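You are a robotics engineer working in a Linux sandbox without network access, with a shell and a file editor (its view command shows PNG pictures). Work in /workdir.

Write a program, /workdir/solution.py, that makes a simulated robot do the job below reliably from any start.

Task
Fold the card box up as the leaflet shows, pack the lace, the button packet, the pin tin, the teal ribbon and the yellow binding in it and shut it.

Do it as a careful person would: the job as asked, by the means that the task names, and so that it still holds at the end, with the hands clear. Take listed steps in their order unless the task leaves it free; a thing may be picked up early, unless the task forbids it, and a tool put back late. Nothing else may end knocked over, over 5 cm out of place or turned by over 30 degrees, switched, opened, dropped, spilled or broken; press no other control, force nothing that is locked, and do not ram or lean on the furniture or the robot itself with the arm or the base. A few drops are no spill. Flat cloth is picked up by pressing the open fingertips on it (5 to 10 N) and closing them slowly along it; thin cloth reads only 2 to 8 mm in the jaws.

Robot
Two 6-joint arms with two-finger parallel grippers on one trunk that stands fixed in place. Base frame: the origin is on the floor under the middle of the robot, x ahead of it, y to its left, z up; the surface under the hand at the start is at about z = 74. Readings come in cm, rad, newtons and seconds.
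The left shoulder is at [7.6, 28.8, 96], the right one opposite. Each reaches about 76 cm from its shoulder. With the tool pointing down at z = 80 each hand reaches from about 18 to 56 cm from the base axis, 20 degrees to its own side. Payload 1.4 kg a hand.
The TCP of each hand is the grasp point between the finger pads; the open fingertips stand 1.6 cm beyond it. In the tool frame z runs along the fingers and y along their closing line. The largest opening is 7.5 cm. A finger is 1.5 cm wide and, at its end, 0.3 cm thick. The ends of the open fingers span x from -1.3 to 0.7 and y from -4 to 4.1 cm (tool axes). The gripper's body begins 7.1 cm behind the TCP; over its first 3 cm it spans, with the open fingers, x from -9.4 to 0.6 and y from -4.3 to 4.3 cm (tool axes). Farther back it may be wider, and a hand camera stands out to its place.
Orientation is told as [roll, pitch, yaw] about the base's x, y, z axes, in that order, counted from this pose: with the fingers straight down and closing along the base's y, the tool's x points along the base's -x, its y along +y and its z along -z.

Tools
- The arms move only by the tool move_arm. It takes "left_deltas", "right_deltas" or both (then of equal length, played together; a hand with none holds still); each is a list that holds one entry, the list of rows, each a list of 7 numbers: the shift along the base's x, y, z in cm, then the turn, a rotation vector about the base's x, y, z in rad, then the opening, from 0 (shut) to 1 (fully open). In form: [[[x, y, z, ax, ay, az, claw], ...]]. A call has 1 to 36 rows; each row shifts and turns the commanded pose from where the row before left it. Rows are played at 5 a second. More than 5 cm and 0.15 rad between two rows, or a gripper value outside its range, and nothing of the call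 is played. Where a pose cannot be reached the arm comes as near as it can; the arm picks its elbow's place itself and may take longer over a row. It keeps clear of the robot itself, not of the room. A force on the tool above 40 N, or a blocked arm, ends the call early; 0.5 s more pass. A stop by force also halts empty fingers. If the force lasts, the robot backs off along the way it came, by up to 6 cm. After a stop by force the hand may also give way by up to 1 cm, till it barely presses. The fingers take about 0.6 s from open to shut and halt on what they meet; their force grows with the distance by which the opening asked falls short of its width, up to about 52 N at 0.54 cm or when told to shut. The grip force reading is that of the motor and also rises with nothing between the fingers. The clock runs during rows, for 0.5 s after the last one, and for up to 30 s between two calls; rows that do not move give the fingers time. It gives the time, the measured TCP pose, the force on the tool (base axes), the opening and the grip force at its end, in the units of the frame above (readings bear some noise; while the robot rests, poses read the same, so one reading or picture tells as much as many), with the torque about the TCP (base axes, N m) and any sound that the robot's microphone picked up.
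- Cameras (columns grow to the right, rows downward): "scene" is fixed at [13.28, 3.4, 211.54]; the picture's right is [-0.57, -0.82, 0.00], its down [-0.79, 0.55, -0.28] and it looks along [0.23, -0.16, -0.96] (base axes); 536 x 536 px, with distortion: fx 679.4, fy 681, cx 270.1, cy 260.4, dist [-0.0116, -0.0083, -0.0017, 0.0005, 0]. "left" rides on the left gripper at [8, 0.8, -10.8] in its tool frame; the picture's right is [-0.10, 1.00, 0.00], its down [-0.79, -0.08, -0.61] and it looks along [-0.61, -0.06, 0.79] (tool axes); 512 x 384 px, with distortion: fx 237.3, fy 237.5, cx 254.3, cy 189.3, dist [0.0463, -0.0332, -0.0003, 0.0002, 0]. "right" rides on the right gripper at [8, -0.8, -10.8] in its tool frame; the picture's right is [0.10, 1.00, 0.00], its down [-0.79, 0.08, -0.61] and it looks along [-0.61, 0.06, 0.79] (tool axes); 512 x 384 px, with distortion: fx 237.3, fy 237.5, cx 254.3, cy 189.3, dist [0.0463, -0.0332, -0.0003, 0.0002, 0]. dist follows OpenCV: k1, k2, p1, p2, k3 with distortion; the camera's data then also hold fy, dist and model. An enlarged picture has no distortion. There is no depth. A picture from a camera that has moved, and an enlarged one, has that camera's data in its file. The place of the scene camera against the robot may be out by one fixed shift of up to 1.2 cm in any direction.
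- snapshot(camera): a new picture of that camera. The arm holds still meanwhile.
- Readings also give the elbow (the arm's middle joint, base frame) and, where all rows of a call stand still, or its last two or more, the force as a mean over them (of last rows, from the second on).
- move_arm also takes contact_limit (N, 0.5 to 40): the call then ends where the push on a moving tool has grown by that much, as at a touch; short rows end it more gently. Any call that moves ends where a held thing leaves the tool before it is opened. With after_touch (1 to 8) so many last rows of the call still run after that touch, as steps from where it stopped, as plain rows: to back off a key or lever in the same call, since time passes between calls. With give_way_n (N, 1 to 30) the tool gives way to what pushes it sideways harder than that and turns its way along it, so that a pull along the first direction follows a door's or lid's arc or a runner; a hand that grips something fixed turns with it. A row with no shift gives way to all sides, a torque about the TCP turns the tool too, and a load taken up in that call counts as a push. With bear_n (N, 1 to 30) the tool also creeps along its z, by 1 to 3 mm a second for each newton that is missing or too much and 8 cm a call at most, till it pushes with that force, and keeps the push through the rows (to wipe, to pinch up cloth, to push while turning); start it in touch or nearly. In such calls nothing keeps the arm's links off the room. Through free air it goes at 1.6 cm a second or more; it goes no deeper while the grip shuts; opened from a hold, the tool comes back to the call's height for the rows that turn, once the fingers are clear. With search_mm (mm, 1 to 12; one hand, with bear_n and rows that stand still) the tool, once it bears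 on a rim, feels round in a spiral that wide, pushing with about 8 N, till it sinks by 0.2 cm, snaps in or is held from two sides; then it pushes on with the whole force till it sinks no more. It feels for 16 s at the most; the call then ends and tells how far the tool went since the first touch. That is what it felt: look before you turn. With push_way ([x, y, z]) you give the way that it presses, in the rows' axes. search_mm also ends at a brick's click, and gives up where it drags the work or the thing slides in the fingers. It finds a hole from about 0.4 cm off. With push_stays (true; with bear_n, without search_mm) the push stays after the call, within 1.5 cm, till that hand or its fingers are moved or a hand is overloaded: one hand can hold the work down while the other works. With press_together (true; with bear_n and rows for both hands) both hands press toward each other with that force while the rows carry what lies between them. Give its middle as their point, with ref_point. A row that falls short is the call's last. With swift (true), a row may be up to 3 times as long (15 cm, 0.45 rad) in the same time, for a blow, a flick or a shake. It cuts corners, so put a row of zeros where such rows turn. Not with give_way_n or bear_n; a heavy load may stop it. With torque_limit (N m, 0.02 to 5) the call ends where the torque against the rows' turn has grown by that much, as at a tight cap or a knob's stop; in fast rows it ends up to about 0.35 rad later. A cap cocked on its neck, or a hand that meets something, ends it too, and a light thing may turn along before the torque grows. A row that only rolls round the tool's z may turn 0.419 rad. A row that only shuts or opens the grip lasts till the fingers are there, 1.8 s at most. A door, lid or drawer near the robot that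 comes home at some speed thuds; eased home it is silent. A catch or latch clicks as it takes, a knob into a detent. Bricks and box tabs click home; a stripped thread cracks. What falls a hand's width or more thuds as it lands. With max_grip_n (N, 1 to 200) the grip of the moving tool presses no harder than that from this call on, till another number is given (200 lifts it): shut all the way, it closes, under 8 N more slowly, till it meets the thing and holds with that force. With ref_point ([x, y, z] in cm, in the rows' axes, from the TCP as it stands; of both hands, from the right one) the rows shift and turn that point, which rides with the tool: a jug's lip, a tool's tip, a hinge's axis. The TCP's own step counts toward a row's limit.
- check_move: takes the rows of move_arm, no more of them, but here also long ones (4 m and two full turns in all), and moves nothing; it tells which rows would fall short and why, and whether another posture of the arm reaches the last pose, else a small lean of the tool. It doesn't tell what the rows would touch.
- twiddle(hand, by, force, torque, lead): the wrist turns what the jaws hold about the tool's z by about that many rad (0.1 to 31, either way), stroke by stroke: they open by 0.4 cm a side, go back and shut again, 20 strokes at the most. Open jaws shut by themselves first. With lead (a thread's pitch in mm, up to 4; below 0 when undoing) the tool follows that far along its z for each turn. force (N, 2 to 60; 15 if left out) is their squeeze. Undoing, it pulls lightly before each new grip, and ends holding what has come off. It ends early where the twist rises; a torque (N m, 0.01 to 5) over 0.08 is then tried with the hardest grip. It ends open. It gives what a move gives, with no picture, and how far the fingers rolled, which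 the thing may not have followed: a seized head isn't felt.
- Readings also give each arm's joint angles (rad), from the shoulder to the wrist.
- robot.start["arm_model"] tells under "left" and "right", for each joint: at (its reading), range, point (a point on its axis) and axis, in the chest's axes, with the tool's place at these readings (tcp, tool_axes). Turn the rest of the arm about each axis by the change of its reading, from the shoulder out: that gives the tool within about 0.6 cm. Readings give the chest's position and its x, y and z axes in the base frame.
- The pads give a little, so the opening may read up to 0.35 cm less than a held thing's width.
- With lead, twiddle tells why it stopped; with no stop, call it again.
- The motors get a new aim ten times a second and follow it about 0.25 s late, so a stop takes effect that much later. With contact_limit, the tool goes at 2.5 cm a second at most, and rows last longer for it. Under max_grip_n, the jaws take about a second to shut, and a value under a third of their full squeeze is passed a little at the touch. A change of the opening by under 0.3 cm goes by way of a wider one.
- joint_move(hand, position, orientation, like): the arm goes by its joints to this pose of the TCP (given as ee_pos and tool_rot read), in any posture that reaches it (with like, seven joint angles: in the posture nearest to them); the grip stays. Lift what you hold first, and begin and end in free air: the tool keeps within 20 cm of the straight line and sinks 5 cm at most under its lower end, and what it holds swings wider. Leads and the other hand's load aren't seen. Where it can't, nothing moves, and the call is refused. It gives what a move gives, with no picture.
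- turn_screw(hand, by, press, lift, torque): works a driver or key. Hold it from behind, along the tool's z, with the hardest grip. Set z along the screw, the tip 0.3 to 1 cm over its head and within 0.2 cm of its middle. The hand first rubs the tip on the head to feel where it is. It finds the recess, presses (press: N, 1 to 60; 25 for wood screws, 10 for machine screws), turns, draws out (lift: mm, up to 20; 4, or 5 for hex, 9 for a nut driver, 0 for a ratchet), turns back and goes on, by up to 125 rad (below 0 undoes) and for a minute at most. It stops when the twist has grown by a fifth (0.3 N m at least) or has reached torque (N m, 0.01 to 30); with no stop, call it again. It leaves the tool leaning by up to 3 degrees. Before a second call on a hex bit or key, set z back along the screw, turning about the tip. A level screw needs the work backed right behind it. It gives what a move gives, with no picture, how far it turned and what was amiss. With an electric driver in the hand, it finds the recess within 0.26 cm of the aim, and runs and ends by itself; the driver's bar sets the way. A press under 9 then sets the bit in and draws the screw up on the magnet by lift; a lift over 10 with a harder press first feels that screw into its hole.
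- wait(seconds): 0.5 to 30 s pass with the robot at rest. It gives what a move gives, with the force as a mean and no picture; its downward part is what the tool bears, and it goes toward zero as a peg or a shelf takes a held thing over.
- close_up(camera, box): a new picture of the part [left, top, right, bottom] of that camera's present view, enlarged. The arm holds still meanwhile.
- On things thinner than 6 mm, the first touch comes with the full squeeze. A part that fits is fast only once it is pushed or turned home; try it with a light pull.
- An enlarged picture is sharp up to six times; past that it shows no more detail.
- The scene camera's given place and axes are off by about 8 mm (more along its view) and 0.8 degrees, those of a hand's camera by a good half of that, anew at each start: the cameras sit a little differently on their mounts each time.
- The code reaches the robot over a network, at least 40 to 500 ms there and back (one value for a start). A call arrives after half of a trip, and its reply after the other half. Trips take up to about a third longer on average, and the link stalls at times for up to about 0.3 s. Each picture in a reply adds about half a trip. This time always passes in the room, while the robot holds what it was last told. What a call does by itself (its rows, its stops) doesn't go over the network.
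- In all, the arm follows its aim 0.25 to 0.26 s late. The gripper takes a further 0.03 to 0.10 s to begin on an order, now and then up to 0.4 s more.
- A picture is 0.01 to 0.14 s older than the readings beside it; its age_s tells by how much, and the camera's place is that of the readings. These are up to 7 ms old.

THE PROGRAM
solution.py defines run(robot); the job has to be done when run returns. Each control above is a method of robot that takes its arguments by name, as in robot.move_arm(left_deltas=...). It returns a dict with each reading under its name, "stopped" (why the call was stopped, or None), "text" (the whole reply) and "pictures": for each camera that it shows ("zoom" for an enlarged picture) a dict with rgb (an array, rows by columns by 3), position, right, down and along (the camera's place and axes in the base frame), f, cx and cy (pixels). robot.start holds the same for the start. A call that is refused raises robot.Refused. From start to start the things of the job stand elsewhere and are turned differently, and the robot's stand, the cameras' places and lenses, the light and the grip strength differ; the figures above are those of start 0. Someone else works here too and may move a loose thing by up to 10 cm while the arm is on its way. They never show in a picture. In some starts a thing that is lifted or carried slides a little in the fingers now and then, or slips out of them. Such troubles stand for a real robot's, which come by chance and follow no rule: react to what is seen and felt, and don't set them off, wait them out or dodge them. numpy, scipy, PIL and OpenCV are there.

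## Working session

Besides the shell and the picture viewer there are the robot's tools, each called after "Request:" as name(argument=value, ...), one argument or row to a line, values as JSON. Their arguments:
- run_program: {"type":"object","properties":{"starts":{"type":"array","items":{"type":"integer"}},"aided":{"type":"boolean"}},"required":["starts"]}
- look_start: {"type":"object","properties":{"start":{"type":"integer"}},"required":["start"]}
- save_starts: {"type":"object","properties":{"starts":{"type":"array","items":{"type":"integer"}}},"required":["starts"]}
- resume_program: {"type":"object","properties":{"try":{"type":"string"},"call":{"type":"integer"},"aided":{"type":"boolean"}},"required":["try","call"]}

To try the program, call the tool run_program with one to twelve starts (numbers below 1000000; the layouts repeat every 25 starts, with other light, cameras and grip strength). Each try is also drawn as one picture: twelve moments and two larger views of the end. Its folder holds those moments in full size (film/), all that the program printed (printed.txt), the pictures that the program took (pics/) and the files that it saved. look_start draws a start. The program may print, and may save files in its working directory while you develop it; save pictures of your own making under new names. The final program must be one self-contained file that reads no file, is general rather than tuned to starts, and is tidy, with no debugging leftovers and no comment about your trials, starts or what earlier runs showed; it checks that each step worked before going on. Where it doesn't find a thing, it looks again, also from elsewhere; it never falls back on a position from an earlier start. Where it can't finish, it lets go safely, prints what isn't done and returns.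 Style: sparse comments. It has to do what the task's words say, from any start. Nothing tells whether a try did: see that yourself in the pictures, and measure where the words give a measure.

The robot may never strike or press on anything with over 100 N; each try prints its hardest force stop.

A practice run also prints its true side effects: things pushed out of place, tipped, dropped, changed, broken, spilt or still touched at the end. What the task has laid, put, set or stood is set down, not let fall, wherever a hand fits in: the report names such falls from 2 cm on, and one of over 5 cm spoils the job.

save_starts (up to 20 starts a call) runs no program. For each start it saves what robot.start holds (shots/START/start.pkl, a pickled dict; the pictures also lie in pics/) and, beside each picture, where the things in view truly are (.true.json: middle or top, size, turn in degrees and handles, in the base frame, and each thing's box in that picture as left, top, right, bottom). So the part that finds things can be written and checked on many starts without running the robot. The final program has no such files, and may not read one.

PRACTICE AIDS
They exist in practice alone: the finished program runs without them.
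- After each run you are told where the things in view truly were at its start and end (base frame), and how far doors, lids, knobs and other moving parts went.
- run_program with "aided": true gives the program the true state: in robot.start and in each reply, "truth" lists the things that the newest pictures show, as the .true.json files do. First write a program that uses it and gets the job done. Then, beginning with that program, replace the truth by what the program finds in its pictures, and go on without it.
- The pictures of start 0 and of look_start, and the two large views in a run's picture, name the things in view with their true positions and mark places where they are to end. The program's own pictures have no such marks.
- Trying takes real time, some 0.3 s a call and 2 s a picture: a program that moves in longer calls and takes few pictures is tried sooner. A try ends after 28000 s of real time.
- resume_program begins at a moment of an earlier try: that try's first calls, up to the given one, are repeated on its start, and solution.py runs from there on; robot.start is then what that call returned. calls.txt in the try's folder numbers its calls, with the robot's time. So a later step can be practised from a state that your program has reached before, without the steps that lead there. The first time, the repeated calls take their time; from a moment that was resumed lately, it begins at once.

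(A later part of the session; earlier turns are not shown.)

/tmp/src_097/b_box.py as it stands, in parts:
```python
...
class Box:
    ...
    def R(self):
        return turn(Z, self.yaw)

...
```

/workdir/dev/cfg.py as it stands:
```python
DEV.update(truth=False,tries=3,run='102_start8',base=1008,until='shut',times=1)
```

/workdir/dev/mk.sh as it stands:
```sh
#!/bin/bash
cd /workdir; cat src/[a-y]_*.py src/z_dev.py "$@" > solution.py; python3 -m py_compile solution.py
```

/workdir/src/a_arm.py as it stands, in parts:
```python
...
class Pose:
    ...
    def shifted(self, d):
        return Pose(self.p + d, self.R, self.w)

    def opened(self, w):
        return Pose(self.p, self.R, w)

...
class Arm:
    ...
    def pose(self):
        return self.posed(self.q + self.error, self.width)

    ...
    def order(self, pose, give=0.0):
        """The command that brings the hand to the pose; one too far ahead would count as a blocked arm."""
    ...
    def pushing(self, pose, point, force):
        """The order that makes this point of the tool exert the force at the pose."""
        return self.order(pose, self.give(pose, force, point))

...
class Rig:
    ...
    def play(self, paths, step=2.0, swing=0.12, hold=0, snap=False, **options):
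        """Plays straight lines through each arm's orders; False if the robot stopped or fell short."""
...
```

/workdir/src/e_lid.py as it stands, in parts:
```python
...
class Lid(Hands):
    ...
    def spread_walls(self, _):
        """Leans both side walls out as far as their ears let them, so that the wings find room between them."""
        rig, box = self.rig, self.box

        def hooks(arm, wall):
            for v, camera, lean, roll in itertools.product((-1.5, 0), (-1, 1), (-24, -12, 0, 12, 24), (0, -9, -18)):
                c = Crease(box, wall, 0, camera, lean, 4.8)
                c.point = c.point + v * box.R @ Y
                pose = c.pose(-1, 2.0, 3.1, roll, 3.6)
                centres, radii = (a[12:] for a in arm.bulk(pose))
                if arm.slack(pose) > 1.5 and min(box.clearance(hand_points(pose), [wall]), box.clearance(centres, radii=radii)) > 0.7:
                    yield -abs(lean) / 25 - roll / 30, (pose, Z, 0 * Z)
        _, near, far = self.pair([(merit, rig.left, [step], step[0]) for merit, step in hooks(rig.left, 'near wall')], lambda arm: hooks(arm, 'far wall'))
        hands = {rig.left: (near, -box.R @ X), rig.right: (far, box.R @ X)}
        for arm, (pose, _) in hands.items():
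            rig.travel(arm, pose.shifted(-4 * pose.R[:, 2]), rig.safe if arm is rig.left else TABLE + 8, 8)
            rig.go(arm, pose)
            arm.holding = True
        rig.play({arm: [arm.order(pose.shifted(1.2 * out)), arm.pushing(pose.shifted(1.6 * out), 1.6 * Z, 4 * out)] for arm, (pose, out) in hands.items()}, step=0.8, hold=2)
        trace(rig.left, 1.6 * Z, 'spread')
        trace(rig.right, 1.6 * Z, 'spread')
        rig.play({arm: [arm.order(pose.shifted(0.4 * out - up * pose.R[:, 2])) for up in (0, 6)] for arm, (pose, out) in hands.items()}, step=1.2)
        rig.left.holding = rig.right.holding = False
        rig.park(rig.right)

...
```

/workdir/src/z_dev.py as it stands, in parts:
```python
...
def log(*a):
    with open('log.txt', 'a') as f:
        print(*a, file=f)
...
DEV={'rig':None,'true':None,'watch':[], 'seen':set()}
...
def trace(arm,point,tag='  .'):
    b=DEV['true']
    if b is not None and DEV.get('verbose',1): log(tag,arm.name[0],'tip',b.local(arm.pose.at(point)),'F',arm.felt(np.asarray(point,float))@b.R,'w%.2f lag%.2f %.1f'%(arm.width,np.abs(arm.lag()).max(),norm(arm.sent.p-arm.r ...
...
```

Request:
resume_program(
  try="102_start8",
  call=1008,
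  aided=true,
)

```text
start 8: the program ran to its end; ended at 1752 s after 33 calls; force stops 0; side effects: none; picture: runs/106_start8/film.png
truly, at the start (base frame, cm): card box middle [51.1, 7.8, 74.1], turned 7.0 degrees; lace middle [51.8, 53.5, 74.9], turned -110.0 degrees; card box inside top [51.1, 8.0, 74.3], turned 7.0 degrees; button packet middle [64.3, 50.9, 74.9], turned -59.0 degrees; pin tin middle [44.9, -18.5, 74.9], turned 89.0 degrees; teal ribbon middle [62.5, -16.9, 74.9], turned -15.0 degrees; yellow binding middle [56.0, -24.5, 74.9], turned 96.0 degrees; card box left lid wing middle [38.0, 27.3, 74.1], turned to 0.0 degrees (shut 90.0, open 0.0); card box lid flap middle [47.3, 37.8, 74.1], turned to 0.0 degrees (shut 90.0, open 0.0); card box lid middle [48.5, 28.3, 74.1], turned to 0.0 degrees (shut 90.0, open 0.0); card box left back ear middle [38.4, 16.8, 74.1], turned to 0.0 degrees (shut 90.0, open 0.0)
truly, at the end (base frame, cm): card box middle [39.5, -10.6, 74.1], turned 11.0 degrees; lace middle [35.8, -14.3, 75.2], turned -169.0 degrees; card box inside top [39.5, -10.4, 74.3], turned 11.0 degrees; button packet middle [39.0, -6.8, 75.2], turned -79.0 degrees; pin tin middle [44.3, -12.5, 75.2], turned 16.0 degrees; teal ribbon middle [33.6, -8.4, 75.2], turned -15.0 degrees; yellow binding middle [44.2, -6.2, 75.2], turned 102.0 degrees; card box lid flap middle [35.9, 7.8, 92.3], turned to 54.3 degrees (shut 90.0, open 0.0); card box lid middle [36.5, 4.8, 84.0], turned to 16.8 degrees (shut 90.0, open 0.0); card box right lid wing middle [45.5, 5.1, 85.2], turned to 83.5 degrees (shut 90.0, open 0.0); card box wall top middle [41.0, -18.3, 79.0], turned to 78.6 degrees (shut 90.0, open 0.0); card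 box left front ear middle [34.8, -19.5, 76.6], turned to 89.9 degrees (shut 90.0, open 0.0); card box front wall middle [41.1, -18.6, 76.6], turned to 89.5 degrees (shut 90.0, open 0.0); card box inner wall middle [40.9, -17.9, 76.7], turned to 100.4 degrees (shut 90.0, open 0.0); card box left lid wing middle [28.1, 1.7, 85.2], turned to 84.0 degrees (shut 90.0, open 0.0); card box left side middle [30.5, -12.3, 76.6], turned to 88.6 degrees (shut 90.0, open 0.0)
truly, parts that move: card box left lid wing turns from 90 (shut) to 0 (open) degrees: 0 at the start, 0 to 84 on the way, 84 at the end; card box lid flap turns from 90 (shut) to 0 (open) degrees: 0 at the start, 0 to 54.8 on the way, 54.3 at the end; card box lid turns from 90 (shut) to 0 (open) degrees: 0 at the start, -1 to 41.2 on the way, 16.8 at the end; card box left back ear turns from 90 (shut) to 0 (open) degrees: 0 at the start, 0 to 90.1 on the way, 87.8 at the end; card box right lid wing turns from 90 (shut) to 0 (open) degrees: 84.3 at the start, 83.5 to 84.3 on the way, 83.5 at the end; card box wall top turns from 90 (shut) to 0 (open) degrees: 78.9 at the start, 78.6 to 78.9 on the way, 78.6 at the end; card box front wall turns from 90 (shut) to 0 (open) degrees: 89.5 at the start, 89.5 to 89.6 on the way, 89.5 at the end; card box inner wall turns from 90 (shut) to 0 (open) degrees: 100.1 at the start, 100.1 to 100.4 on the way, 100.4 at the end
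Not done: dev halt
```

```bash
cd /workdir && cat runs/106_start8/log.txt | cut -c1-220
```

```text
   look1 mis 0.03 off [-1.57  0.9 ] 0.5 
== resumed | call 1013 t1682 cpu1 (39.9 -10.1 12) nW89 fW91? nF90 fF90? nB88? fB90? F90 I179 B32 nw84 fw84 fl55
pair left  hold [ 8.95 -1.5   4.85] [ 0.  0. -1.] room 3.8 merit 3.9
spread l tip [-11.7    0.75   2.87] F [-3.6   0.05 -0.32] w3.64 lag0.06 2.2 (39.6 -10.3 12) nW89 fW90
spread r tip [ 9.75 -0.18  3.36] F [ 3.89  0.29 -0.41] w3.65 lag0.08 3.3 (39.6 -10.3 12) nW89 fW90
   look2 mis 0.02 off [-1.55  0.9 ] -0.1 
== spread_walls walls | call 1027 t1718 cpu2 (39.6 -10.3 12) nW89 fW90? nF90 fF90? nB88? fB90? F90 I179 B32? nw84 fw84 fl55
shut -1 -20 1 10
pushed l tip [-1.34  4.62  9.6 ] F [-0.15 -6.61 -7.59] w7.17 lag0.08 2.8 (39.7 -10.7 11) nW89? fW90? B91 L41 nw84? fw84 fl55?
the lid meets something
   look3 mis 0.01 off [-1.52  0.9 ] 0.4 
== shut lid | call 1041 t1752 cpu4 (39.5 -10.6 11) nW89 fW90? nF90 fF90? nB88? fB90? F90 I179 B91? L17 nw84 fw84 fl54
GIVEN UP dev halt
```

```bash
cd /workdir && grep -h 'twisted' runs/097*/log.txt | sed 's/\[ */[/g; s/  */ /g' | cut -c1-150 | grep -v ' fl' ; grep -h '== fold_wing' runs/097*/log.txt | sed 's/.*== //; s/|.*) / /' | cut -c1-120; cat > dev/exp.py <<'E'
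_play=Rig.play
def play2(self,paths,**k):
    r=_play(self,paths,**k)
    if len(paths)==2 and k.get('step')==0.8 and k.get('hold')==2 and not DEV.get('did'):
        DEV['did']=1; box=DEV['place'].box
        base={arm:arm.pose for arm in paths}
        log('walls',DEV['raw']['near wall'],DEV['raw']['far wall'])
        for f in (5,6,7,8):
            _play(self,{arm:[arm.pushing(base[arm].opened(3.6),1.6*Z,arm.sign*f*box.R@X)] for arm in paths},step=0.8,hold=2)
            for arm in paths: trace(arm,1.6*Z,'f%d'%f)
            log('walls',DEV['raw']['near wall'],DEV['raw']['far wall'],DEV['raw']['top'],DEV['raw']['inner'])
    return r
Rig.play=play2
E
dev/mk.sh dev/cfg.py dev/exp.py
```

```text
twisted l tip [-6.82 21.14 11.27] F [-0.77 -1.9 0.01] w0.20 lag0.09 0.6 (40.3 -8.0 11) nw165
twisted l tip [5.4 19.87 11.95] F [4.86 -3.27 -3.76] w0.18 lag0.05 0.8 (40.0 -7.7 13) fw162
twisted l tip [-5.82 20.75 11.13] F [0.24 -1.1 1.44] w0.26 lag0.09 0.8 (39.2 -8.1 13) nw165
twisted l tip [6.09 20.06 12.03] F [3.15 -2.51 -2.54] w0.20 lag0.02 0.7 (39.1 -8.1 13) fw162
twisted l tip [-7.12 20.77 11.03] F [-1.46 -2.49 -0.79] w0.28 lag0.08 0.6 (40.1 -7.9 10) nw164
twisted l tip [5.42 19.62 11.58] F [0.7 -1.25 -0.15] w0.21 lag0.07 0.8 (39.8 -7.7 12) fw160
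twisted l tip [-6.77 21.15 10.51] F [-3.61 -5.25 -1.68] w0.27 lag0.12 1.6 (40.2 -8.4 8) nw162
twisted l tip [5.66 20.45 11.49] F [5.92 -4.42 -4.09] w0.19 lag0.03 1.5 (39.6 -8.0 12) fw161
twisted l tip [-5.79 22.06 11.06] F [0.88 -1.08 1.55] w0.24 lag0.09 0.8 (39.0 -9.6 11) nw164
twisted l tip [6.44 21.45 11.77] F [-4.84 1.67 3.81] w0.20 lag0.02 0.5 (39.0 -9.6 11) fw162
twisted l tip [-6.5 21.5 11.18] F [-0.2 -0.86 1.11] w0.18 lag0.07 0.6 (40.3 -8.7 12) nw166
twisted l tip [5.35 20.43 12.2 ] F [-0.09 -0.8 -0.39] w0.22 lag0.03 0.4 (40.2 -8.7 12) fw162
twisted l tip [-7.21 21.71 11.65] F [-0.62 -1.35 0.56] w0.20 lag0.08 0.6 (40.2 -9.7 11) nw165
twisted l tip [4.99 21.78 12.13] F [-1.2 -0.2 0.5] w0.19 lag0.01 0.4 (40.2 -9.8 12) fw162
fold_wing near wing  nW90? fW89? nF90 fF90 nB90? fB90? F90 I179 B37? L3 nw84 fl-6
fold_wing far wing  nW90? fW89? nF90 fF90 nB90? fB90? F90 I179 B36? L-2 nw84 fw85 fl-6
fold_wing near wing  nW89? fW89? nF90 fF90 nB95? fB89? F90 I179 B34? L3 nw84 fl-6
fold_wing far wing  nW89? fW89? nF90 fF90 nB95? fB89? F90 I179 B34? L-2 nw84 fw84 fl-6
fold_wing near wing  nW89 fW89? nF90 fF90? nB90? fB90? F90 I179 B90? L3 nw86 fl-3
fold_wing far wing  nW89 fW89? nF90 fF90? nB90? fB90? F90 I179 B34? L-2 nw86 fw83 fl-5
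fold_wing near wing  nW90? fW89? nF90 fF90 nB88? fB90? F90 I179 B36? L2 nw85
fold_wing far wing  nW90? fW89? nF90 fF90 nB88? fB90? F90 I179 B36? L-2 nw85 fw85 fl-4
fold_wing near wing  nW90 fW89? nF90 fF90 nB91? fB88? F90 I179 B35? L4 nw85 fl-4
fold_wing far wing  nW90 fW89? nF90 fF90 nB91? fB88? F90 I179 B35? L-2 nw85 fw84? fl-6
fold_wing near wing  nW89? fW89? nF90 fF90 nB91? fB92? F90 I179 B37? L4 nw85 fl-7
fold_wing far wing  nW89 fW89? nF90 fF90? nB91? fB92? F90 I179 B35? L2 nw85 fw85 fl-6
fold_wing near wing  nW89 fW92? nF90 fF90? nB88? fB90? F90 I179 B3? L5 nw84 fl-4
fold_wing far wing  nW89 fW92? nF90 fF90? nB88? fB90? F90 I179 B36? L-2 nw84 fw84 fl-7
```

Request:
resume_program(
  try="102_start8",
  call=1008,
  aided=true,
)

```text
start 8: the program ran to its end; ended at 1782 s after 55 calls; force stops 0; side effects: none; picture: runs/107_start8/film.png
truly, at the start (base frame, cm): card box middle [51.1, 7.8, 74.1], turned 7.0 degrees; lace middle [51.8, 53.5, 74.9], turned -110.0 degrees; card box inside top [51.1, 8.0, 74.3], turned 7.0 degrees; button packet middle [64.3, 50.9, 74.9], turned -59.0 degrees; pin tin middle [44.9, -18.5, 74.9], turned 89.0 degrees; teal ribbon middle [62.5, -16.9, 74.9], turned -15.0 degrees; yellow binding middle [56.0, -24.5, 74.9], turned 96.0 degrees; card box left lid wing middle [38.0, 27.3, 74.1], turned to 0.0 degrees (shut 90.0, open 0.0); card box lid flap middle [47.3, 37.8, 74.1], turned to 0.0 degrees (shut 90.0, open 0.0); card box lid middle [48.5, 28.3, 74.1], turned to 0.0 degrees (shut 90.0, open 0.0); card box left back ear middle [38.4, 16.8, 74.1], turned to 0.0 degrees (shut 90.0, open 0.0)
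truly, at the end (base frame, cm): card box middle [39.7, -10.0, 74.1], turned 12.0 degrees; card box inside top [39.7, -9.8, 74.3], turned 12.0 degrees; card box wall top middle [41.4, -17.7, 79.0], turned to 78.7 degrees (shut 90.0, open 0.0); card box left front ear middle [35.3, -19.0, 76.6], turned to 89.6 degrees (shut 90.0, open 0.0); card box lid flap middle [41.2, -16.9, 77.0], turned to 87.0 degrees (shut 90.0, open 0.0); card box front wall middle [41.5, -18.0, 76.6], turned to 89.5 degrees (shut 90.0, open 0.0); card box inner wall middle [41.3, -17.3, 76.7], turned to 100.2 degrees (shut 90.0, open 0.0); card box left lid wing middle [31.1, -11.5, 77.1], turned to 87.7 degrees (shut 90.0, open 0.0); card box lid middle [39.6, -9.3, 78.9], turned to 92.6 degrees (shut 90.0, open 0.0); card box left side middle [30.8, -12.0, 76.6], turned to 89.2 degrees (shut 90.0, open 0.0); card box right front ear middle [47.5, -16.3, 76.6], turned to 89.6 degrees (shut 90.0, open 0.0); card box right back ear middle [44.4, -0.9, 76.6], turned to 89.7 degrees (shut 90.0, open 0.0); card box back wall middle [38.0, -1.9, 76.6], turned to 87.4 degrees (shut 90.0, open 0.0); card box left back ear middle [31.7, -3.7, 76.6], turned to 89.7 degrees (shut 90.0, open 0.0); card box right lid wing middle [48.2, -7.7, 77.1], turned to 87.7 degrees (shut 90.0, open 0.0); card box right side middle [48.7, -8.0, 76.6], turned to 89.2 degrees (shut 90.0, open 0.0)
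truly, parts that move: card box left lid wing turns from 90 (shut) to 0 (open) degrees: 0 at the start, 0 to 87.7 on the way, 87.7 at the end; card box lid flap turns from 90 (shut) to 0 (open) degrees: 0 at the start, 0 to 106.4 on the way, 87 at the end; card box lid turns from 90 (shut) to 0 (open) degrees: 0 at the start, -1 to 92.6 on the way, 92.6 at the end; card box left back ear turns from 90 (shut) to 0 (open) degrees: 0 at the start, 0 to 90.1 on the way, 89.7 at the end; card box right lid wing turns from 90 (shut) to 0 (open) degrees: 84.3 at the start, 84.3 to 87.7 on the way, 87.7 at the end; card box wall top turns from 90 (shut) to 0 (open) degrees: 78.9 at the start, 78.7 to 78.9 on the way, 78.7 at the end; card box front wall turns from 90 (shut) to 0 (open) degrees: 89.5 at the start, 89.5 to 89.5 on the way, 89.5 at the end; card box inner wall turns from 90 (shut) to 0 (open) degrees: 100.1 at the start, 100.1 to 100.2 on the way, 100.2 at the end
Not done: dev halt
```

```bash
cd /workdir && cat runs/107_start8/log.txt | cut -c1-220
```

```text
   look1 mis 0.03 off [-1.5  0.9] 0.6 
== resumed | call 1013 t1682 cpu1 (39.9 -10.1 12) nW89 fW91? nF90 fF90? nB88? fB90? F90 I179 B32 nw84 fw84 fl55
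pair left  hold [ 8.95 -1.5   4.85] [ 0.  0. -1.] room 3.7 merit 3.8
walls 88.6 90.5
f5 l tip [-11.76   0.6    2.78] F [-4.75  0.06 -0.02] w3.63 lag0.08 2.8 (39.6 -10.2 12) nW88 fW89
f5 r tip [ 9.93 -0.38  3.33] F [ 4.9   0.22 -0.22] w3.65 lag0.07 4.2 (39.6 -10.2 12) nW88 fW89
walls 88.5 88.6 78.9 100.1
f6 l tip [-11.82   0.56   2.8 ] F [-5.59  0.08 -0.11] w3.64 lag0.10 3.4 (39.6 -10.2 12) nW88 fW89
f6 r tip [ 9.95 -0.4   3.34] F [ 5.89  0.28 -0.26] w3.67 lag0.09 5.1 (39.6 -10.2 12) nW88 fW89
walls 88.4 88.6 78.9 100.1
f7 l tip [-11.89   0.56   2.79] F [-6.44  0.07 -0.17] w3.64 lag0.11 3.9 (39.6 -10.2 12) nW88 fW88
f7 r tip [ 9.98 -0.42  3.34] F [ 6.87  0.32 -0.26] w3.67 lag0.11 6.0 (39.6 -10.2 12) nW88 fW88
walls 88.4 88.5 78.9 100.1
f8 l tip [-11.96   0.53   2.78] F [-7.3   0.11 -0.15] w3.66 lag0.13 4.4 (39.6 -10.2 12) nW88 fW88
f8 r tip [10.02 -0.41  3.35] F [ 7.81  0.31 -0.22] w3.68 lag0.14 6.8 (39.6 -10.2 12) nW88 fW88
walls 88.4 88.5 78.9 100.1
spread l tip [-11.96   0.53   2.78] F [-7.3   0.11 -0.15] w3.66 lag0.13 4.4 (39.6 -10.2 12) nW88 fW88
spread r tip [10.02 -0.41  3.35] F [ 7.81  0.31 -0.22] w3.68 lag0.14 6.8 (39.6 -10.2 12) nW88 fW88
   look2 mis 0.02 off [-1.55  0.9 ] 0.7 
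== spread_walls walls | call 1031 t1725 cpu3 (39.5 -10.3 11) nW88 fW88? nF90 fF90? nB88? fB90? F90 I179 B32? nw84 fw84 fl55
shut -1 -20 1 10
pushed l tip [-1.4   3.79  8.33] F [ 0.27 -1.54 -3.7 ] w7.20 lag0.05 1.7 (39.5 -10.4 11) nW88? fW88? B90 L57 nw84? fw84? fl55?
  . r tip [-2.35 -6.62 10.9 ] F [0.45 0.59 0.84] w5.25 lag0.05 0.7 (39.4 -10.3 11) nW88? fW88? B90 L62 nw86 fw86? fl60
  . r tip [-2.47 -5.75 10.21] F [ 0.97  1.03 -0.15] w4.97 lag0.05 1.0 (39.4 -9.8 11) nW88? fW88? B86 L66 nw87 fw86? fl72
  . r tip [-2.47 -4.94  9.56] F [ 0.6   2.79 -0.39] w3.79 lag0.04 1.3 (39.4 -9.8 11) nW88? fW88? B85 L67 nw87 fw86? fl95
  . r tip [-2.4  -4.3   9.55] F [ 1.42  3.07 -1.03] w3.26 lag0.05 1.4 (39.4 -9.8 11) nW88? fW88? B84 L67 nw87 fw86? fl106
  . r tip [-2.43 -4.63  8.45] F [ 1.97  2.8  -1.35] w3.27 lag0.05 1.3 (39.5 -9.8 11) nW88? fW88? B85 L71 nw87? fw86? fl106
  . r tip [-2.3  -5.12  7.08] F [ 1.97  2.3  -0.87] w3.28 lag0.04 1.3 (39.6 -9.7 12) nW88? fW88? B86 L76 nw87? fw86? fl105
  . r tip [-2.12 -5.43  6.  ] F [ 1.7   1.99 -0.53] w3.42 lag0.04 1.1 (39.7 -9.7 13) nW88? fW88? B86 L80 nw87? fw86? fl100
  . r tip [-1.71 -5.77  5.4 ] F [0.96 1.34 0.6 ] w3.64 lag0.04 1.0 (39.7 -9.7 12) nW88? fW88? B86 L83 nw87? fw86? fl92
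  . r tip [-1.69 -7.09  5.08] F [ 0.77 -1.04  0.1 ] w3.34 lag0.05 0.9 (39.7 -9.9 12) nW88? fW88? B87 L87 nw87? fw86? fl91
  . r tip [-1.72 -7.31  5.31] F [0.6  0.03 0.59] w3.42 lag0.04 0.7 (39.7 -10.0 12) nW88? fW88? B87 L88 nw87? fw86? fl90
off r tip [-2.79 -6.78  9.03] F [ 0.77 -0.01  2.03] w3.41 lag0.06 1.2 (39.7 -10.0 12) nW88? fW88? B87 L88 nw87? fw86? fl90
flush r tip [-2.35 -2.96  5.15] F [ 1.13  0.51 -1.43] w0.00 lag0.05 0.8 (39.7 -10.0 12) nW88? fW88? B87 L92 nw87? fw86? fl87
flush r tip [-2.35 -2.96  5.15] F [ 1.13  0.51 -1.43] w0.00 lag0.05 0.8 (39.7 -10.0 12) nW88? fW88? B87 L92 nw87? fw86? fl87
flush r tip [-2.35 -2.96  5.15] F [ 1.13  0.51 -1.43] w0.00 lag0.05 0.8 (39.7 -10.0 12) nW88? fW88? B87 L92 nw87? fw86? fl87
   look3 mis 0.00 off [-1.3   0.55] 0.3 nw+5 fl+27
== shut lid | call 1063 t1781 cpu7 (39.7 -10.0 12) nW89 fW89? nF90 fF90 nB90? fB90? F90 I179 B87? L93 nw88 fw88? fl87
GIVEN UP dev halt
```

```bash
cd /workdir && python3 - <<'E'
import sys; sys.path.insert(0,'dev'); from ed import *
sub(L,"""rig.play({arm: [arm.order(pose.shifted(1.2 * out)), arm.pushing(pose.shifted(1.6 * out), 1.6 * Z, 4 * out)] for arm, (pose, out) in hands.items()}, step=0.8, hold=2)""",
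"""rig.play({arm: [arm.pushing(pose.shifted(1.7 * out), 1.6 * Z, force * out) for force in (0, 3.5, 7)] for arm, (pose, out) in hands.items()}, step=0.8, hold=2)""")
sub(L,"""rig.play({arm: [arm.order(pose.shifted(0.4 * out - up * pose.R[:, 2])) for up in (0, 6)] for arm, (pose, out) in hands.items()}, step=1.2)""",
"""rig.play({arm: [arm.order(pose.shifted(by * out - up * pose.R[:, 2])) for by, up in ((1.7, 0), (0.4, 0), (0.4, 6))] for arm, (pose, out) in hands.items()}, step=1.2)""")
E
echo "DEV.update(truth=False,tries=4)" > dev/cfg.py; dev/mk.sh dev/cfg.py
```

```text
(no output)
```

Request:
run_program(
  starts=[33,34,36,39,41,42,30,28,35,26,29,32],
  aided=true,
)

```text
start 33: the program ran to its end; ended at 1850 s after 865 calls; force stops 0; side effects: none; picture: runs/108_start33/film.png
truly, at the start (base frame, cm): card box middle [51.1, 7.8, 74.1], turned 7.0 degrees; lace middle [51.8, 53.5, 74.9], turned -110.0 degrees; card box inside top [51.1, 8.0, 74.3], turned 7.0 degrees; button packet middle [64.3, 50.9, 74.9], turned -59.0 degrees; pin tin middle [44.9, -18.5, 74.9], turned 89.0 degrees; teal ribbon middle [62.5, -16.9, 74.9], turned -15.0 degrees; yellow binding middle [56.0, -24.5, 74.9], turned 96.0 degrees; card box left lid wing middle [38.0, 27.3, 74.1], turned to 0.0 degrees (shut 90.0, open 0.0); card box left back ear middle [38.4, 16.8, 74.1], turned to 0.0 degrees (shut 90.0, open 0.0); card box lid middle [48.5, 28.3, 74.1], turned to 0.0 degrees (shut 90.0, open 0.0); card box back wall middle [49.8, 18.3, 74.1], turned to -0.0 degrees (shut 90.0, open 0.0); card box left side middle [39.7, 6.4, 74.1], turned to 0.0 degrees (shut 90.0, open 0.0); card box lid flap middle [47.3, 37.8, 74.1], turned to 0.0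 degrees (shut 90.0, open 0.0); card box right lid wing middle [58.9, 29.9, 74.1], turned to 0.0 degrees (shut 90.0, open 0.0); card box right back ear middle [61.3, 19.7, 74.1], turned to 0.0 degrees (shut 90.0, open 0.0); card box left front ear middle [41.0, -4.3, 74.1], turned to -0.0 degrees (shut 90.0, open 0.0)
truly, at the end (base frame, cm): card box middle [39.2, -10.3, 74.1], turned 10.0 degrees; card box inside top [39.2, -10.1, 74.3], turned 10.0 degrees; card box wall top middle [40.5, -18.0, 79.0], turned to 81.0 degrees (shut 90.0, open 0.0); card box left front ear middle [34.3, -19.1, 76.6], turned to 89.6 degrees (shut 90.0, open 0.0); card box front wall middle [40.6, -18.4, 76.6], turned to 89.5 degrees (shut 90.0, open 0.0); card box back wall middle [37.8, -2.1, 76.6], turned to 87.4 degrees (shut 90.0, open 0.0); card box lid flap middle [40.4, -17.2, 77.0], turned to 86.9 degrees (shut 90.0, open 0.0); card box inner wall middle [40.4, -17.7, 76.7], turned to 98.0 degrees (shut 90.0, open 0.0); card box left back ear middle [31.5, -3.6, 76.6], turned to 89.6 degrees (shut 90.0, open 0.0); card box lid middle [39.1, -9.6, 78.9], turned to 92.7 degrees (shut 90.0, open 0.0); card box left lid wing middle [30.5, -11.4, 77.1], turned to 87.7 degrees (shut 90.0, open 0.0); card box left side middle [30.1, -11.8, 76.6], turned to 89.2 degrees (shut 90.0, open 0.0); card box right lid wing middle [47.8, -8.4, 77.1], turned to 87.7 degrees (shut 90.0, open 0.0); card box right side middle [48.3, -8.8, 76.6], turned to 89.2 degrees (shut 90.0, open 0.0)
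truly, parts that move: card box left lid wing turns from 90 (shut) to 0 (open) degrees: 0 at the start, 0 to 165.3 on the way, 87.7 at the end; card box left back ear turns from 90 (shut) to 0 (open) degrees: 0 at the start, -46.9 to 165.2 on the way, 89.6 at the end; card box lid turns from 90 (shut) to 0 (open) degrees: 0 at the start, -1.7 to 92.7 on the way, 92.7 at the end; card box back wall turns from 90 (shut) to 0 (open) degrees: -0 at the start, -1.6 to 90.5 on the way, 87.4 at the end; card box left side turns from 90 (shut) to 0 (open) degrees: 0 at the start, -1.5 to 151.6 on the way, 89.2 at the end; card box lid flap turns from 90 (shut) to 0 (open) degrees: 0 at the start, -19.2 to 111.2 on the way, 86.9 at the end; card box right lid wing turns from 90 (shut) to 0 (open) degrees: 0 at the start, 0 to 162.2 on the way, 87.7 at the end; card box right back ear turns from 90 (shut) to 0 (open) degrees: 0 at the start, -11.4 to 168.4 on the way, 89.6 at the end

start 34: the program ran to its end; ended at 1780 s after 964 calls; force stops 0; side effects: none; picture: runs/108_start34/film.png
truly, at the start (base frame, cm): card box middle [45.8, -10.4, 74.1], turned -22.0 degrees; lace middle [43.8, 27.6, 74.9], turned 79.0 degrees; card box inside top [45.8, -10.3, 74.3], turned -22.0 degrees; button packet middle [56.3, 34.0, 74.9], turned -146.0 degrees; pin tin middle [53.2, -45.4, 74.9], turned 106.0 degrees; teal ribbon middle [40.0, -42.0, 74.9], turned -115.0 degrees; yellow binding middle [70.1, -27.9, 74.9], turned -177.0 degrees; card box left back ear middle [39.1, 3.7, 74.1], turned to 0.0 degrees (shut 90.0, open 0.0); card box left side middle [35.1, -6.0, 74.1], turned to 0.0 degrees (shut 90.0, open 0.0); card box left lid wing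 middle [44.0, 12.9, 74.1], turned to 0.0 degrees (shut 90.0, open 0.0); card box left front ear middle [31.0, -15.9, 74.1], turned to -0.0 degrees (shut 90.0, open 0.0); card box inner wall middle [39.7, -25.2, 74.1], turned to 0.0 degrees (shut 90.0, open 0.0); card box wall top middle [40.7, -22.7, 74.1], turned to -0.0 degrees (shut 90.0, open 0.0); card box front wall middle [41.7, -20.2, 74.1], turned to -0.0 degrees (shut 90.0, open 0.0); card box back wall middle [49.8, -0.7, 74.1], turned to -0.0 degrees (shut 90.0, open 0.0); card box lid middle [53.7, 8.6, 74.1], turned to 0.0 degrees (shut 90.0, open 0.0)
truly, at the end (base frame, cm): card box middle [39.1, -10.5, 74.1], turned 7.0 degrees; card box inside top [39.0, -10.3, 74.3], turned 7.0 degrees; card box wall top middle [40.0, -18.3, 79.0], turned to 80.1 degrees (shut 90.0, open 0.0); card box left front ear middle [33.8, -19.1, 76.6], turned to 89.6 degrees (shut 90.0, open 0.0); card box back wall middle [38.1, -2.3, 76.6], turned to 87.3 degrees (shut 90.0, open 0.0); card box lid flap middle [39.9, -17.5, 77.1], turned to 87.4 degrees (shut 90.0, open 0.0); card box front wall middle [40.1, -18.6, 76.6], turned to 89.5 degrees (shut 90.0, open 0.0); card box inner wall middle [40.0, -17.9, 76.7], turned to 98.9 degrees (shut 90.0, open 0.0); card box left back ear middle [31.7, -3.5, 76.6], turned to 89.6 degrees (shut 90.0, open 0.0); card box lid middle [39.0, -9.8, 79.0], turned to 92.1 degrees (shut 90.0, open 0.0); card box left lid wing middle [30.3, -11.2, 77.2], turned to 87.6 degrees (shut 90.0, open 0.0); card box left side middle [29.9, -11.6, 76.6], turned to 89.1 degrees (shut 90.0, open 0.0); card box right lid wing middle [47.7, -9.1, 77.2], turned to 87.6 degrees (shut 90.0, open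 0.0); card box right side middle [48.2, -9.4, 76.6], turned to 89.1 degrees (shut 90.0, open 0.0); leaflet middle [77.7, 5.7, 87.3], turned -83.0 degrees
truly, parts that move: card box left back ear turns from 90 (shut) to 0 (open) degrees: 0 at the start, -29.2 to 172 on the way, 89.6 at the end; card box left side turns from 90 (shut) to 0 (open) degrees: 0 at the start, 0 to 147.4 on the way, 89.1 at the end; card box left lid wing turns from 90 (shut) to 0 (open) degrees: 0 at the start, 0 to 165.4 on the way, 87.6 at the end; card box left front ear turns from 90 (shut) to 0 (open) degrees: -0 at the start, -29.2 to 162.7 on the way, 89.6 at the end; card box inner wall turns from 90 (shut) to 0 (open) degrees: 0 at the start, 0 to 109.4 on the way, 98.9 at the end; card box wall top turns from 90 (shut) to 0 (open) degrees: -0 at the start, -0 to 90 on the way, 80.1 at the end; card box front wall turns from 90 (shut) to 0 (open) degrees: -0 at the start, -0 to 92 on the way, 89.5 at the end; card box back wall turns from 90 (shut) to 0 (open) degrees: -0 at the start, -1.4 to 90.6 on the way, 87.3 at the end

start 36: the program ran to its end; ended at 2002 s after 916 calls; force stops 0; side effects: none; picture: runs/108_start36/film.png
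truly, at the start (base frame, cm): card box middle [42.6, -3.2, 74.1], turned -12.0 degrees; lace middle [34.0, 29.6, 74.9], turned 5.0 degrees; card box inside top [42.6, -3.0, 74.3], turned -12.0 degrees; button packet middle [60.7, 33.1, 74.9], turned 170.0 degrees; pin tin middle [45.1, -41.3, 74.9], turned -178.0 degrees; teal ribbon middle [64.5, -31.7, 74.9], turned -36.0 degrees; yellow binding middle [58.2, -18.4, 74.9], turned -37.0 degrees; card box left back ear middle [33.4, 9.5, 74.1], turned to 0.0 degrees (shut 90.0, open 0.0); card box left side middle [31.3, -0.8, 74.1], turned to 0.0 degrees (shut 90.0, open 0.0); card box left lid wing middle [36.5, 19.5, 74.1], turned to 0.0 degrees (shut 90.0, open 0.0); card box back wall middle [44.7, 7.2, 74.1], turned to -0.0 degrees (shut 90.0, open 0.0); card box lid middle [46.8, 17.0, 74.1], turned to 0.0 degrees (shut 90.0, open 0.0); card box left front ear middle [29.1, -11.3, 74.1], turned to -0.0 degrees (shut 90.0, open 0.0); card box front wall middle [40.4, -13.5, 74.1], turned to -0.0 degrees (shut 90.0, open 0.0); card box right back ear middle [56.0, 4.7, 74.1], turned to 0.0 degrees (shut 90.0, open 0.0); card box lid flap middle [48.8, 26.4, 74.1], turned to 0.0 degrees (shut 90.0, open 0.0)
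truly, at the end (base frame, cm): card box middle [38.4, -8.8, 74.1], turned 12.0 degrees; card box inside top [38.4, -8.6, 74.3], turned 12.0 degrees; card box wall top middle [40.0, -16.5, 79.0], turned to 80.3 degrees (shut 90.0, open 0.0); card box left front ear middle [33.9, -17.7, 76.6], turned to 89.6 degrees (shut 90.0, open 0.0); card box front wall middle [40.1, -16.8, 76.6], turned to 89.5 degrees (shut 90.0, open 0.0); card box inner wall middle [40.0, -16.1, 76.7], turned to 98.7 degrees (shut 90.0, open 0.0); card box lid flap middle [39.9, -15.7, 77.0], turned to 87.0 degrees (shut 90.0, open 0.0); card box back wall middle [36.8, -0.7, 76.6], turned to 87.4 degrees (shut 90.0, open 0.0); card box left back ear middle [30.5, -2.4, 76.6], turned to 89.6 degrees (shut 90.0, open 0.0); card box lid middle [38.3, -8.1, 78.9], turned to 92.6 degrees (shut 90.0, open 0.0); card box left lid wing middle [29.8, -10.2, 77.1], turned to 87.7 degrees (shut 90.0, open 0.0); card box left side middle [29.5, -10.7, 76.6], turned to 89.2 degrees (shut 90.0, open 0.0); card box right lid wing middle [47.0, -6.6, 77.1], turned to 87.7 degrees (shut 90.0, open 0.0); card box right side middle [47.4, -6.9, 76.6], turned to 89.2 degrees (shut 90.0, open 0.0)
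truly, parts that move: card box left back ear turns from 90 (shut) to 0 (open) degrees: 0 at the start, -21.9 to 164.2 on the way, 89.6 at the end; card box left side turns from 90 (shut) to 0 (open) degrees: 0 at the start, 0 to 150.9 on the way, 89.2 at the end; card box left lid wing turns from 90 (shut) to 0 (open) degrees: 0 at the start, 0 to 164.5 on the way, 87.7 at the end; card box back wall turns from 90 (shut) to 0 (open) degrees: -0 at the start, -1.4 to 90.6 on the way, 87.4 at the end; card box lid turns from 90 (shut) to 0 (open) degrees: 0 at the start, -11.2 to 92.6 on the way, 92.6 at the end; card box left front ear turns from 90 (shut) to 0 (open) degrees: -0 at the start, -42 to 162.6 on the way, 89.6 at the end; card box front wall turns from 90 (shut) to 0 (open) degrees: -0 at the start, -0 to 90.6 on the way, 89.5 at the end; card box right back ear turns from 90 (shut) to 0 (open) degrees: 0 at the start, -20.3 to 171.3 on the way, 89.6 at the end

start 39: the program ran to its end; ended at 1616 s after 897 calls; force stops 2, the hardest at 40 N; side effects: none; picture: runs/108_start39/film.png
truly, at the start (base frame, cm): card box middle [40.1, -4.6, 74.1], turned 10.0 degrees; lace middle [35.9, 34.5, 74.9], turned 166.0 degrees; card box inside top [40.1, -4.4, 74.3], turned 10.0 degrees; button packet middle [62.3, 33.9, 74.9], turned -16.0 degrees; pin tin middle [60.5, -25.9, 74.9], turned -12.0 degrees; teal ribbon middle [42.0, -30.7, 74.9], turned 151.0 degrees; yellow binding middle [49.5, -43.3, 74.9], turned 73.0 degrees; card box left back ear middle [26.9, 3.7, 74.1], turned to 0.0 degrees (shut 90.0, open 0.0); card box left lid wing middle [26.0, 14.1, 74.1], turned to 0.0 degrees (shut 90.0, open 0.0); card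 box back wall middle [38.2, 5.8, 74.1], turned to -0.0 degrees (shut 90.0, open 0.0); card box lid middle [36.4, 15.7, 74.1], turned to 0.0 degrees (shut 90.0, open 0.0); card box left side middle [28.7, -6.6, 74.1], turned to 0.0 degrees (shut 90.0, open 0.0); card box lid flap middle [34.7, 25.2, 74.1], turned to 0.0 degrees (shut 90.0, open 0.0); card box right lid wing middle [46.8, 17.9, 74.1], turned to 0.0 degrees (shut 90.0, open 0.0); card box right back ear middle [49.6, 7.8, 74.1], turned to 0.0 degrees (shut 90.0, open 0.0); card box left front ear middle [30.6, -17.2, 74.1], turned to -0.0 degrees (shut 90.0, open 0.0)
truly, at the end (base frame, cm): card box middle [38.9, -7.6, 74.1], turned 12.0 degrees; card box inside top [38.9, -7.4, 74.3], turned 12.0 degrees; card box wall top middle [40.6, -15.2, 79.0], turned to 79.9 degrees (shut 90.0, open 0.0); card box back wall middle [37.1, 0.5, 76.6], turned to 87.3 degrees (shut 90.0, open 0.0); card box lid flap middle [40.4, -14.4, 77.2], turned to 87.7 degrees (shut 90.0, open 0.0); card box front wall middle [40.7, -15.6, 76.6], turned to 89.5 degrees (shut 90.0, open 0.0); card box left front ear middle [34.5, -16.6, 76.6], turned to 89.6 degrees (shut 90.0, open 0.0); card box inner wall middle [40.5, -14.9, 76.7], turned to 99.1 degrees (shut 90.0, open 0.0); card box left back ear middle [30.9, -1.3, 76.6], turned to 89.6 degrees (shut 90.0, open 0.0); card box lid middle [38.8, -6.9, 79.1], turned to 91.9 degrees (shut 90.0, open 0.0); card box right lid wing middle [47.4, -5.3, 77.2], turned to 87.6 degrees (shut 90.0, open 0.0); card box left lid wing middle [30.3, -9.1, 77.2], turned to 87.6 degrees (shut 90.0, open 0.0); card box left side middle [29.9, -9.5, 76.6], turned to 89.1 degrees (shut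 90.0, open 0.0); card box right side middle [47.9, -5.6, 76.6], turned to 89.1 degrees (shut 90.0, open 0.0); leaflet middle [78.5, -5.6, 87.3], turned -96.0 degrees
truly, parts that move: card box left back ear turns from 90 (shut) to 0 (open) degrees: 0 at the start, -65.6 to 171.8 on the way, 89.6 at the end; card box left lid wing turns from 90 (shut) to 0 (open) degrees: 0 at the start, 0 to 164.3 on the way, 87.6 at the end; card box back wall turns from 90 (shut) to 0 (open) degrees: -0 at the start, -1.6 to 90.5 on the way, 87.3 at the end; card box lid turns from 90 (shut) to 0 (open) degrees: 0 at the start, -3.8 to 91.9 on the way, 91.9 at the end; card box left side turns from 90 (shut) to 0 (open) degrees: 0 at the start, 0 to 158.1 on the way, 89.1 at the end; card box lid flap turns from 90 (shut) to 0 (open) degrees: 0 at the start, -18.3 to 107.4 on the way, 87.7 at the end; card box right lid wing turns from 90 (shut) to 0 (open) degrees: 0 at the start, 0 to 160.8 on the way, 87.6 at the end; card box right back ear turns from 90 (shut) to 0 (open) degrees: 0 at the start, -15.3 to 166.4 on the way, 89.6 at the end

start 41: the program ran to its end; ended at 1193 s after 569 calls; force stops 0; side effects: none; picture: runs/108_start41/film.png
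truly, at the start (base frame, cm): card box middle [43.3, -2.4, 74.1], turned -22.0 degrees; lace middle [41.5, 36.8, 74.9], turned 18.0 degrees; card box inside top [43.3, -2.3, 74.3], turned -22.0 degrees; button packet middle [54.8, 33.7, 74.9], turned -90.0 degrees; pin tin middle [51.2, -27.0, 74.9], turned -145.0 degrees; teal ribbon middle [65.9, -18.4, 74.9], turned -84.0 degrees; yellow binding middle [39.3, -32.0, 74.9], turned -55.0 degrees; card box left back ear middle [36.5, 11.7, 74.1], turned to 0.0 degrees (shut 90.0, open 0.0); card box left side middle [32.5, 1.9, 74.1], turned to 0.0 degrees (shut 90.0, open 0.0); card box left lid wing middle [41.4, 21.0, 74.1], turned to 0.0 degrees (shut 90.0, open 0.0); card box back wall middle [47.2, 7.4, 74.1], turned to -0.0 degrees (shut 90.0, open 0.0); card box lid middle [51.0, 16.7, 74.1], turned to 0.0 degrees (shut 90.0, open 0.0); card box left front ear middle [28.5, -8.0, 74.1], turned to -0.0 degrees (shut 90.0, open 0.0); card box front wall middle [39.3, -12.2, 74.1], turned to -0.0 degrees (shut 90.0, open 0.0); card box lid flap middle [54.6, 25.6, 74.1], turned to 0.0 degrees (shut 90.0, open 0.0); card box wall top middle [38.3, -14.7, 74.1], turned to -0.0 degrees (shut 90.0, open 0.0)
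truly, at the end (base frame, cm): card box middle [43.3, -2.4, 74.1], turned -22.0 degrees; lace middle [41.5, 36.8, 74.9], turned 18.0 degrees; card box inside top [43.3, -2.3, 74.3], turned -22.0 degrees; button packet middle [54.8, 33.7, 74.9], turned -90.0 degrees; pin tin middle [51.2, -27.0, 74.9], turned -145.0 degrees; teal ribbon middle [65.9, -18.4, 74.9], turned -84.0 degrees; yellow binding middle [39.3, -32.0, 74.9], turned -55.0 degrees; card box left lid wing middle [41.4, 21.0, 74.1], turned to 0.0 degrees (shut 90.0, open 0.0); card box right front ear middle [49.9, -16.7, 74.1], turned to -0.0 degrees (shut 90.0, open 0.0); card box lid middle [51.0, 16.7, 74.1], turned to 0.0 degrees (shut 90.0, open 0.0); card box wall top middle [38.3, -14.7, 74.1], turned to -0.0 degrees (shut 90.0, open 0.0); card box front wall middle [39.3, -12.2, 74.1], turned to -0.0 degrees (shut 90.0, open 0.0); card box inner wall middle [37.2, -17.2, 74.1], turned to 0.0 degrees (shut 90.0, open 0.0); card box left back ear middle [36.5, 11.7, 74.1], turned to 0.0 degrees (shut 90.0, open 0.0); card box lid flap middle [54.6, 25.6, 74.1], turned to 0.0 degrees (shut 90.0, open 0.0); card box back wall middle [47.2, 7.4, 74.1], turned to -0.0 degrees (shut 90.0, open 0.0)
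truly, parts that move: card box left back ear turns from 90 (shut) to 0 (open) degrees: 0 at the start, 0 to 0 on the way, 0 at the end; card box left side turns from 90 (shut) to 0 (open) degrees: 0 at the start, 0 to 0 on the way, 0 at the end; card box left lid wing turns from 90 (shut) to 0 (open) degrees: 0 at the start, 0 to 0 on the way, 0 at the end; card box back wall turns from 90 (shut) to 0 (open) degrees: -0 at the start, -0 to -0 on the way, -0 at the end; card box lid turns from 90 (shut) to 0 (open) degrees: 0 at the start, 0 to 0 on the way, 0 at the end; card box left front ear turns from 90 (shut) to 0 (open) degrees: -0 at the start, -0 to -0 on the way, -0 at the end; card box front wall turns from 90 (shut) to 0 (open) degrees: -0 at the start, -0 to -0 on the way, -0 at the end; card box lid flap turns from 90 (shut) to 0 (open) degrees: 0 at the start, 0 to 0 on the way, 0 at the end
Not done: the blank cannot be brought into place

start 42: the program ran to its end; ended at 1533 s after 900 calls; force stops 0; side effects: none; picture: runs/108_start42/film.png
truly, at the start (base frame, cm): card box middle [33.5, -6.4, 74.1], turned 29.0 degrees; lace middle [33.7, 31.6, 74.9], turned 45.0 degrees; card box inside top [33.4, -6.2, 74.3], turned 29.0 degrees; button packet middle [23.2, 41.3, 74.9], turned 172.0 degrees; pin tin middle [34.5, -43.2, 74.9], turned 170.0 degrees; teal ribbon middle [50.7, -29.8, 74.9], turned 164.0 degrees; yellow binding middle [28.6, -35.2, 74.9], turned 50.0 degrees; card box left front ear middle [28.5, -21.3, 74.1], turned to -0.0 degrees (shut 90.0, open 0.0); card box inner wall middle [41.1, -20.4, 74.1], turned to -0.0 degrees (shut 90.0, open 0.0); card box wall top middle [39.8, -18.1, 74.1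], turned to -0.0 degrees (shut 90.0, open 0.0); card box front wall middle [38.5, -15.7, 74.1], turned to -0.0 degrees (shut 90.0, open 0.0); card box left side middle [23.3, -11.9, 74.1], turned to 0.0 degrees (shut 90.0, open 0.0); card box right front ear middle [48.8, -10.3, 74.1], turned to -0.0 degrees (shut 90.0, open 0.0); card box right lid wing middle [32.7, 17.1, 74.1], turned to 0.0 degrees (shut 90.0, open 0.0); card box left back ear middle [18.3, -2.7, 74.1], turned to 0.0 degrees (shut 90.0, open 0.0); card box lid flap middle [19.0, 20.2, 74.1], turned to 0.0 degrees (shut 90.0, open 0.0)
truly, at the end (base frame, cm): card box middle [39.3, -7.5, 74.1], turned 10.0 degrees; card box inside top [39.2, -7.3, 74.3], turned 10.0 degrees; card box wall top middle [40.7, -15.2, 79.0], turned to 80.6 degrees (shut 90.0, open 0.0); card box left front ear middle [34.5, -16.3, 76.6], turned to 89.6 degrees (shut 90.0, open 0.0); card box lid flap middle [40.5, -14.5, 77.0], turned to 89.9 degrees (shut 90.0, open 0.0); card box front wall middle [40.7, -15.5, 76.6], turned to 89.5 degrees (shut 90.0, open 0.0); card box inner wall middle [40.6, -14.8, 76.7], turned to 98.5 degrees (shut 90.0, open 0.0); card box lid middle [39.2, -7.0, 79.0], turned to 90.2 degrees (shut 90.0, open 0.0); card box left lid wing middle [30.6, -8.8, 77.1], turned to 87.6 degrees (shut 90.0, open 0.0); card box left side middle [30.2, -9.1, 76.6], turned to 89.1 degrees (shut 90.0, open 0.0); card box back wall middle [37.8, 0.6, 76.6], turned to 89.6 degrees (shut 90.0, open 0.0); card box left back ear middle [31.5, -0.9, 76.6], turned to 89.6 degrees (shut 90.0, open 0.0); card box right lid wing middle [47.9, -5.7, 77.1], turned to 87.6 degrees (shut 90.0, open 0.0); card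 box right side middle [48.3, -5.9, 76.6], turned to 89.1 degrees (shut 90.0, open 0.0); leaflet middle [71.5, -8.8, 87.3], turned -96.0 degrees
truly, parts that move: card box left front ear turns from 90 (shut) to 0 (open) degrees: -0 at the start, -49.9 to 163.5 on the way, 89.6 at the end; card box inner wall turns from 90 (shut) to 0 (open) degrees: -0 at the start, -0 to 109.6 on the way, 98.5 at the end; card box wall top turns from 90 (shut) to 0 (open) degrees: -0 at the start, -0 to 98.5 on the way, 80.6 at the end; card box front wall turns from 90 (shut) to 0 (open) degrees: -0 at the start, -0 to 90.8 on the way, 89.5 at the end; card box left side turns from 90 (shut) to 0 (open) degrees: 0 at the start, 0 to 153.1 on the way, 89.1 at the end; card box right front ear turns from 90 (shut) to 0 (open) degrees: -0 at the start, -29.7 to 153 on the way, 89.6 at the end; card box right lid wing turns from 90 (shut) to 0 (open) degrees: 0 at the start, 0 to 160.7 on the way, 87.6 at the end; card box left back ear turns from 90 (shut) to 0 (open) degrees: 0 at the start, -49.9 to 164.8 on the way, 89.6 at the end

start 30: the program ran to its end; ended at 1568 s after 901 calls; force stops 0; side effects: none; picture: runs/108_start30/film.png
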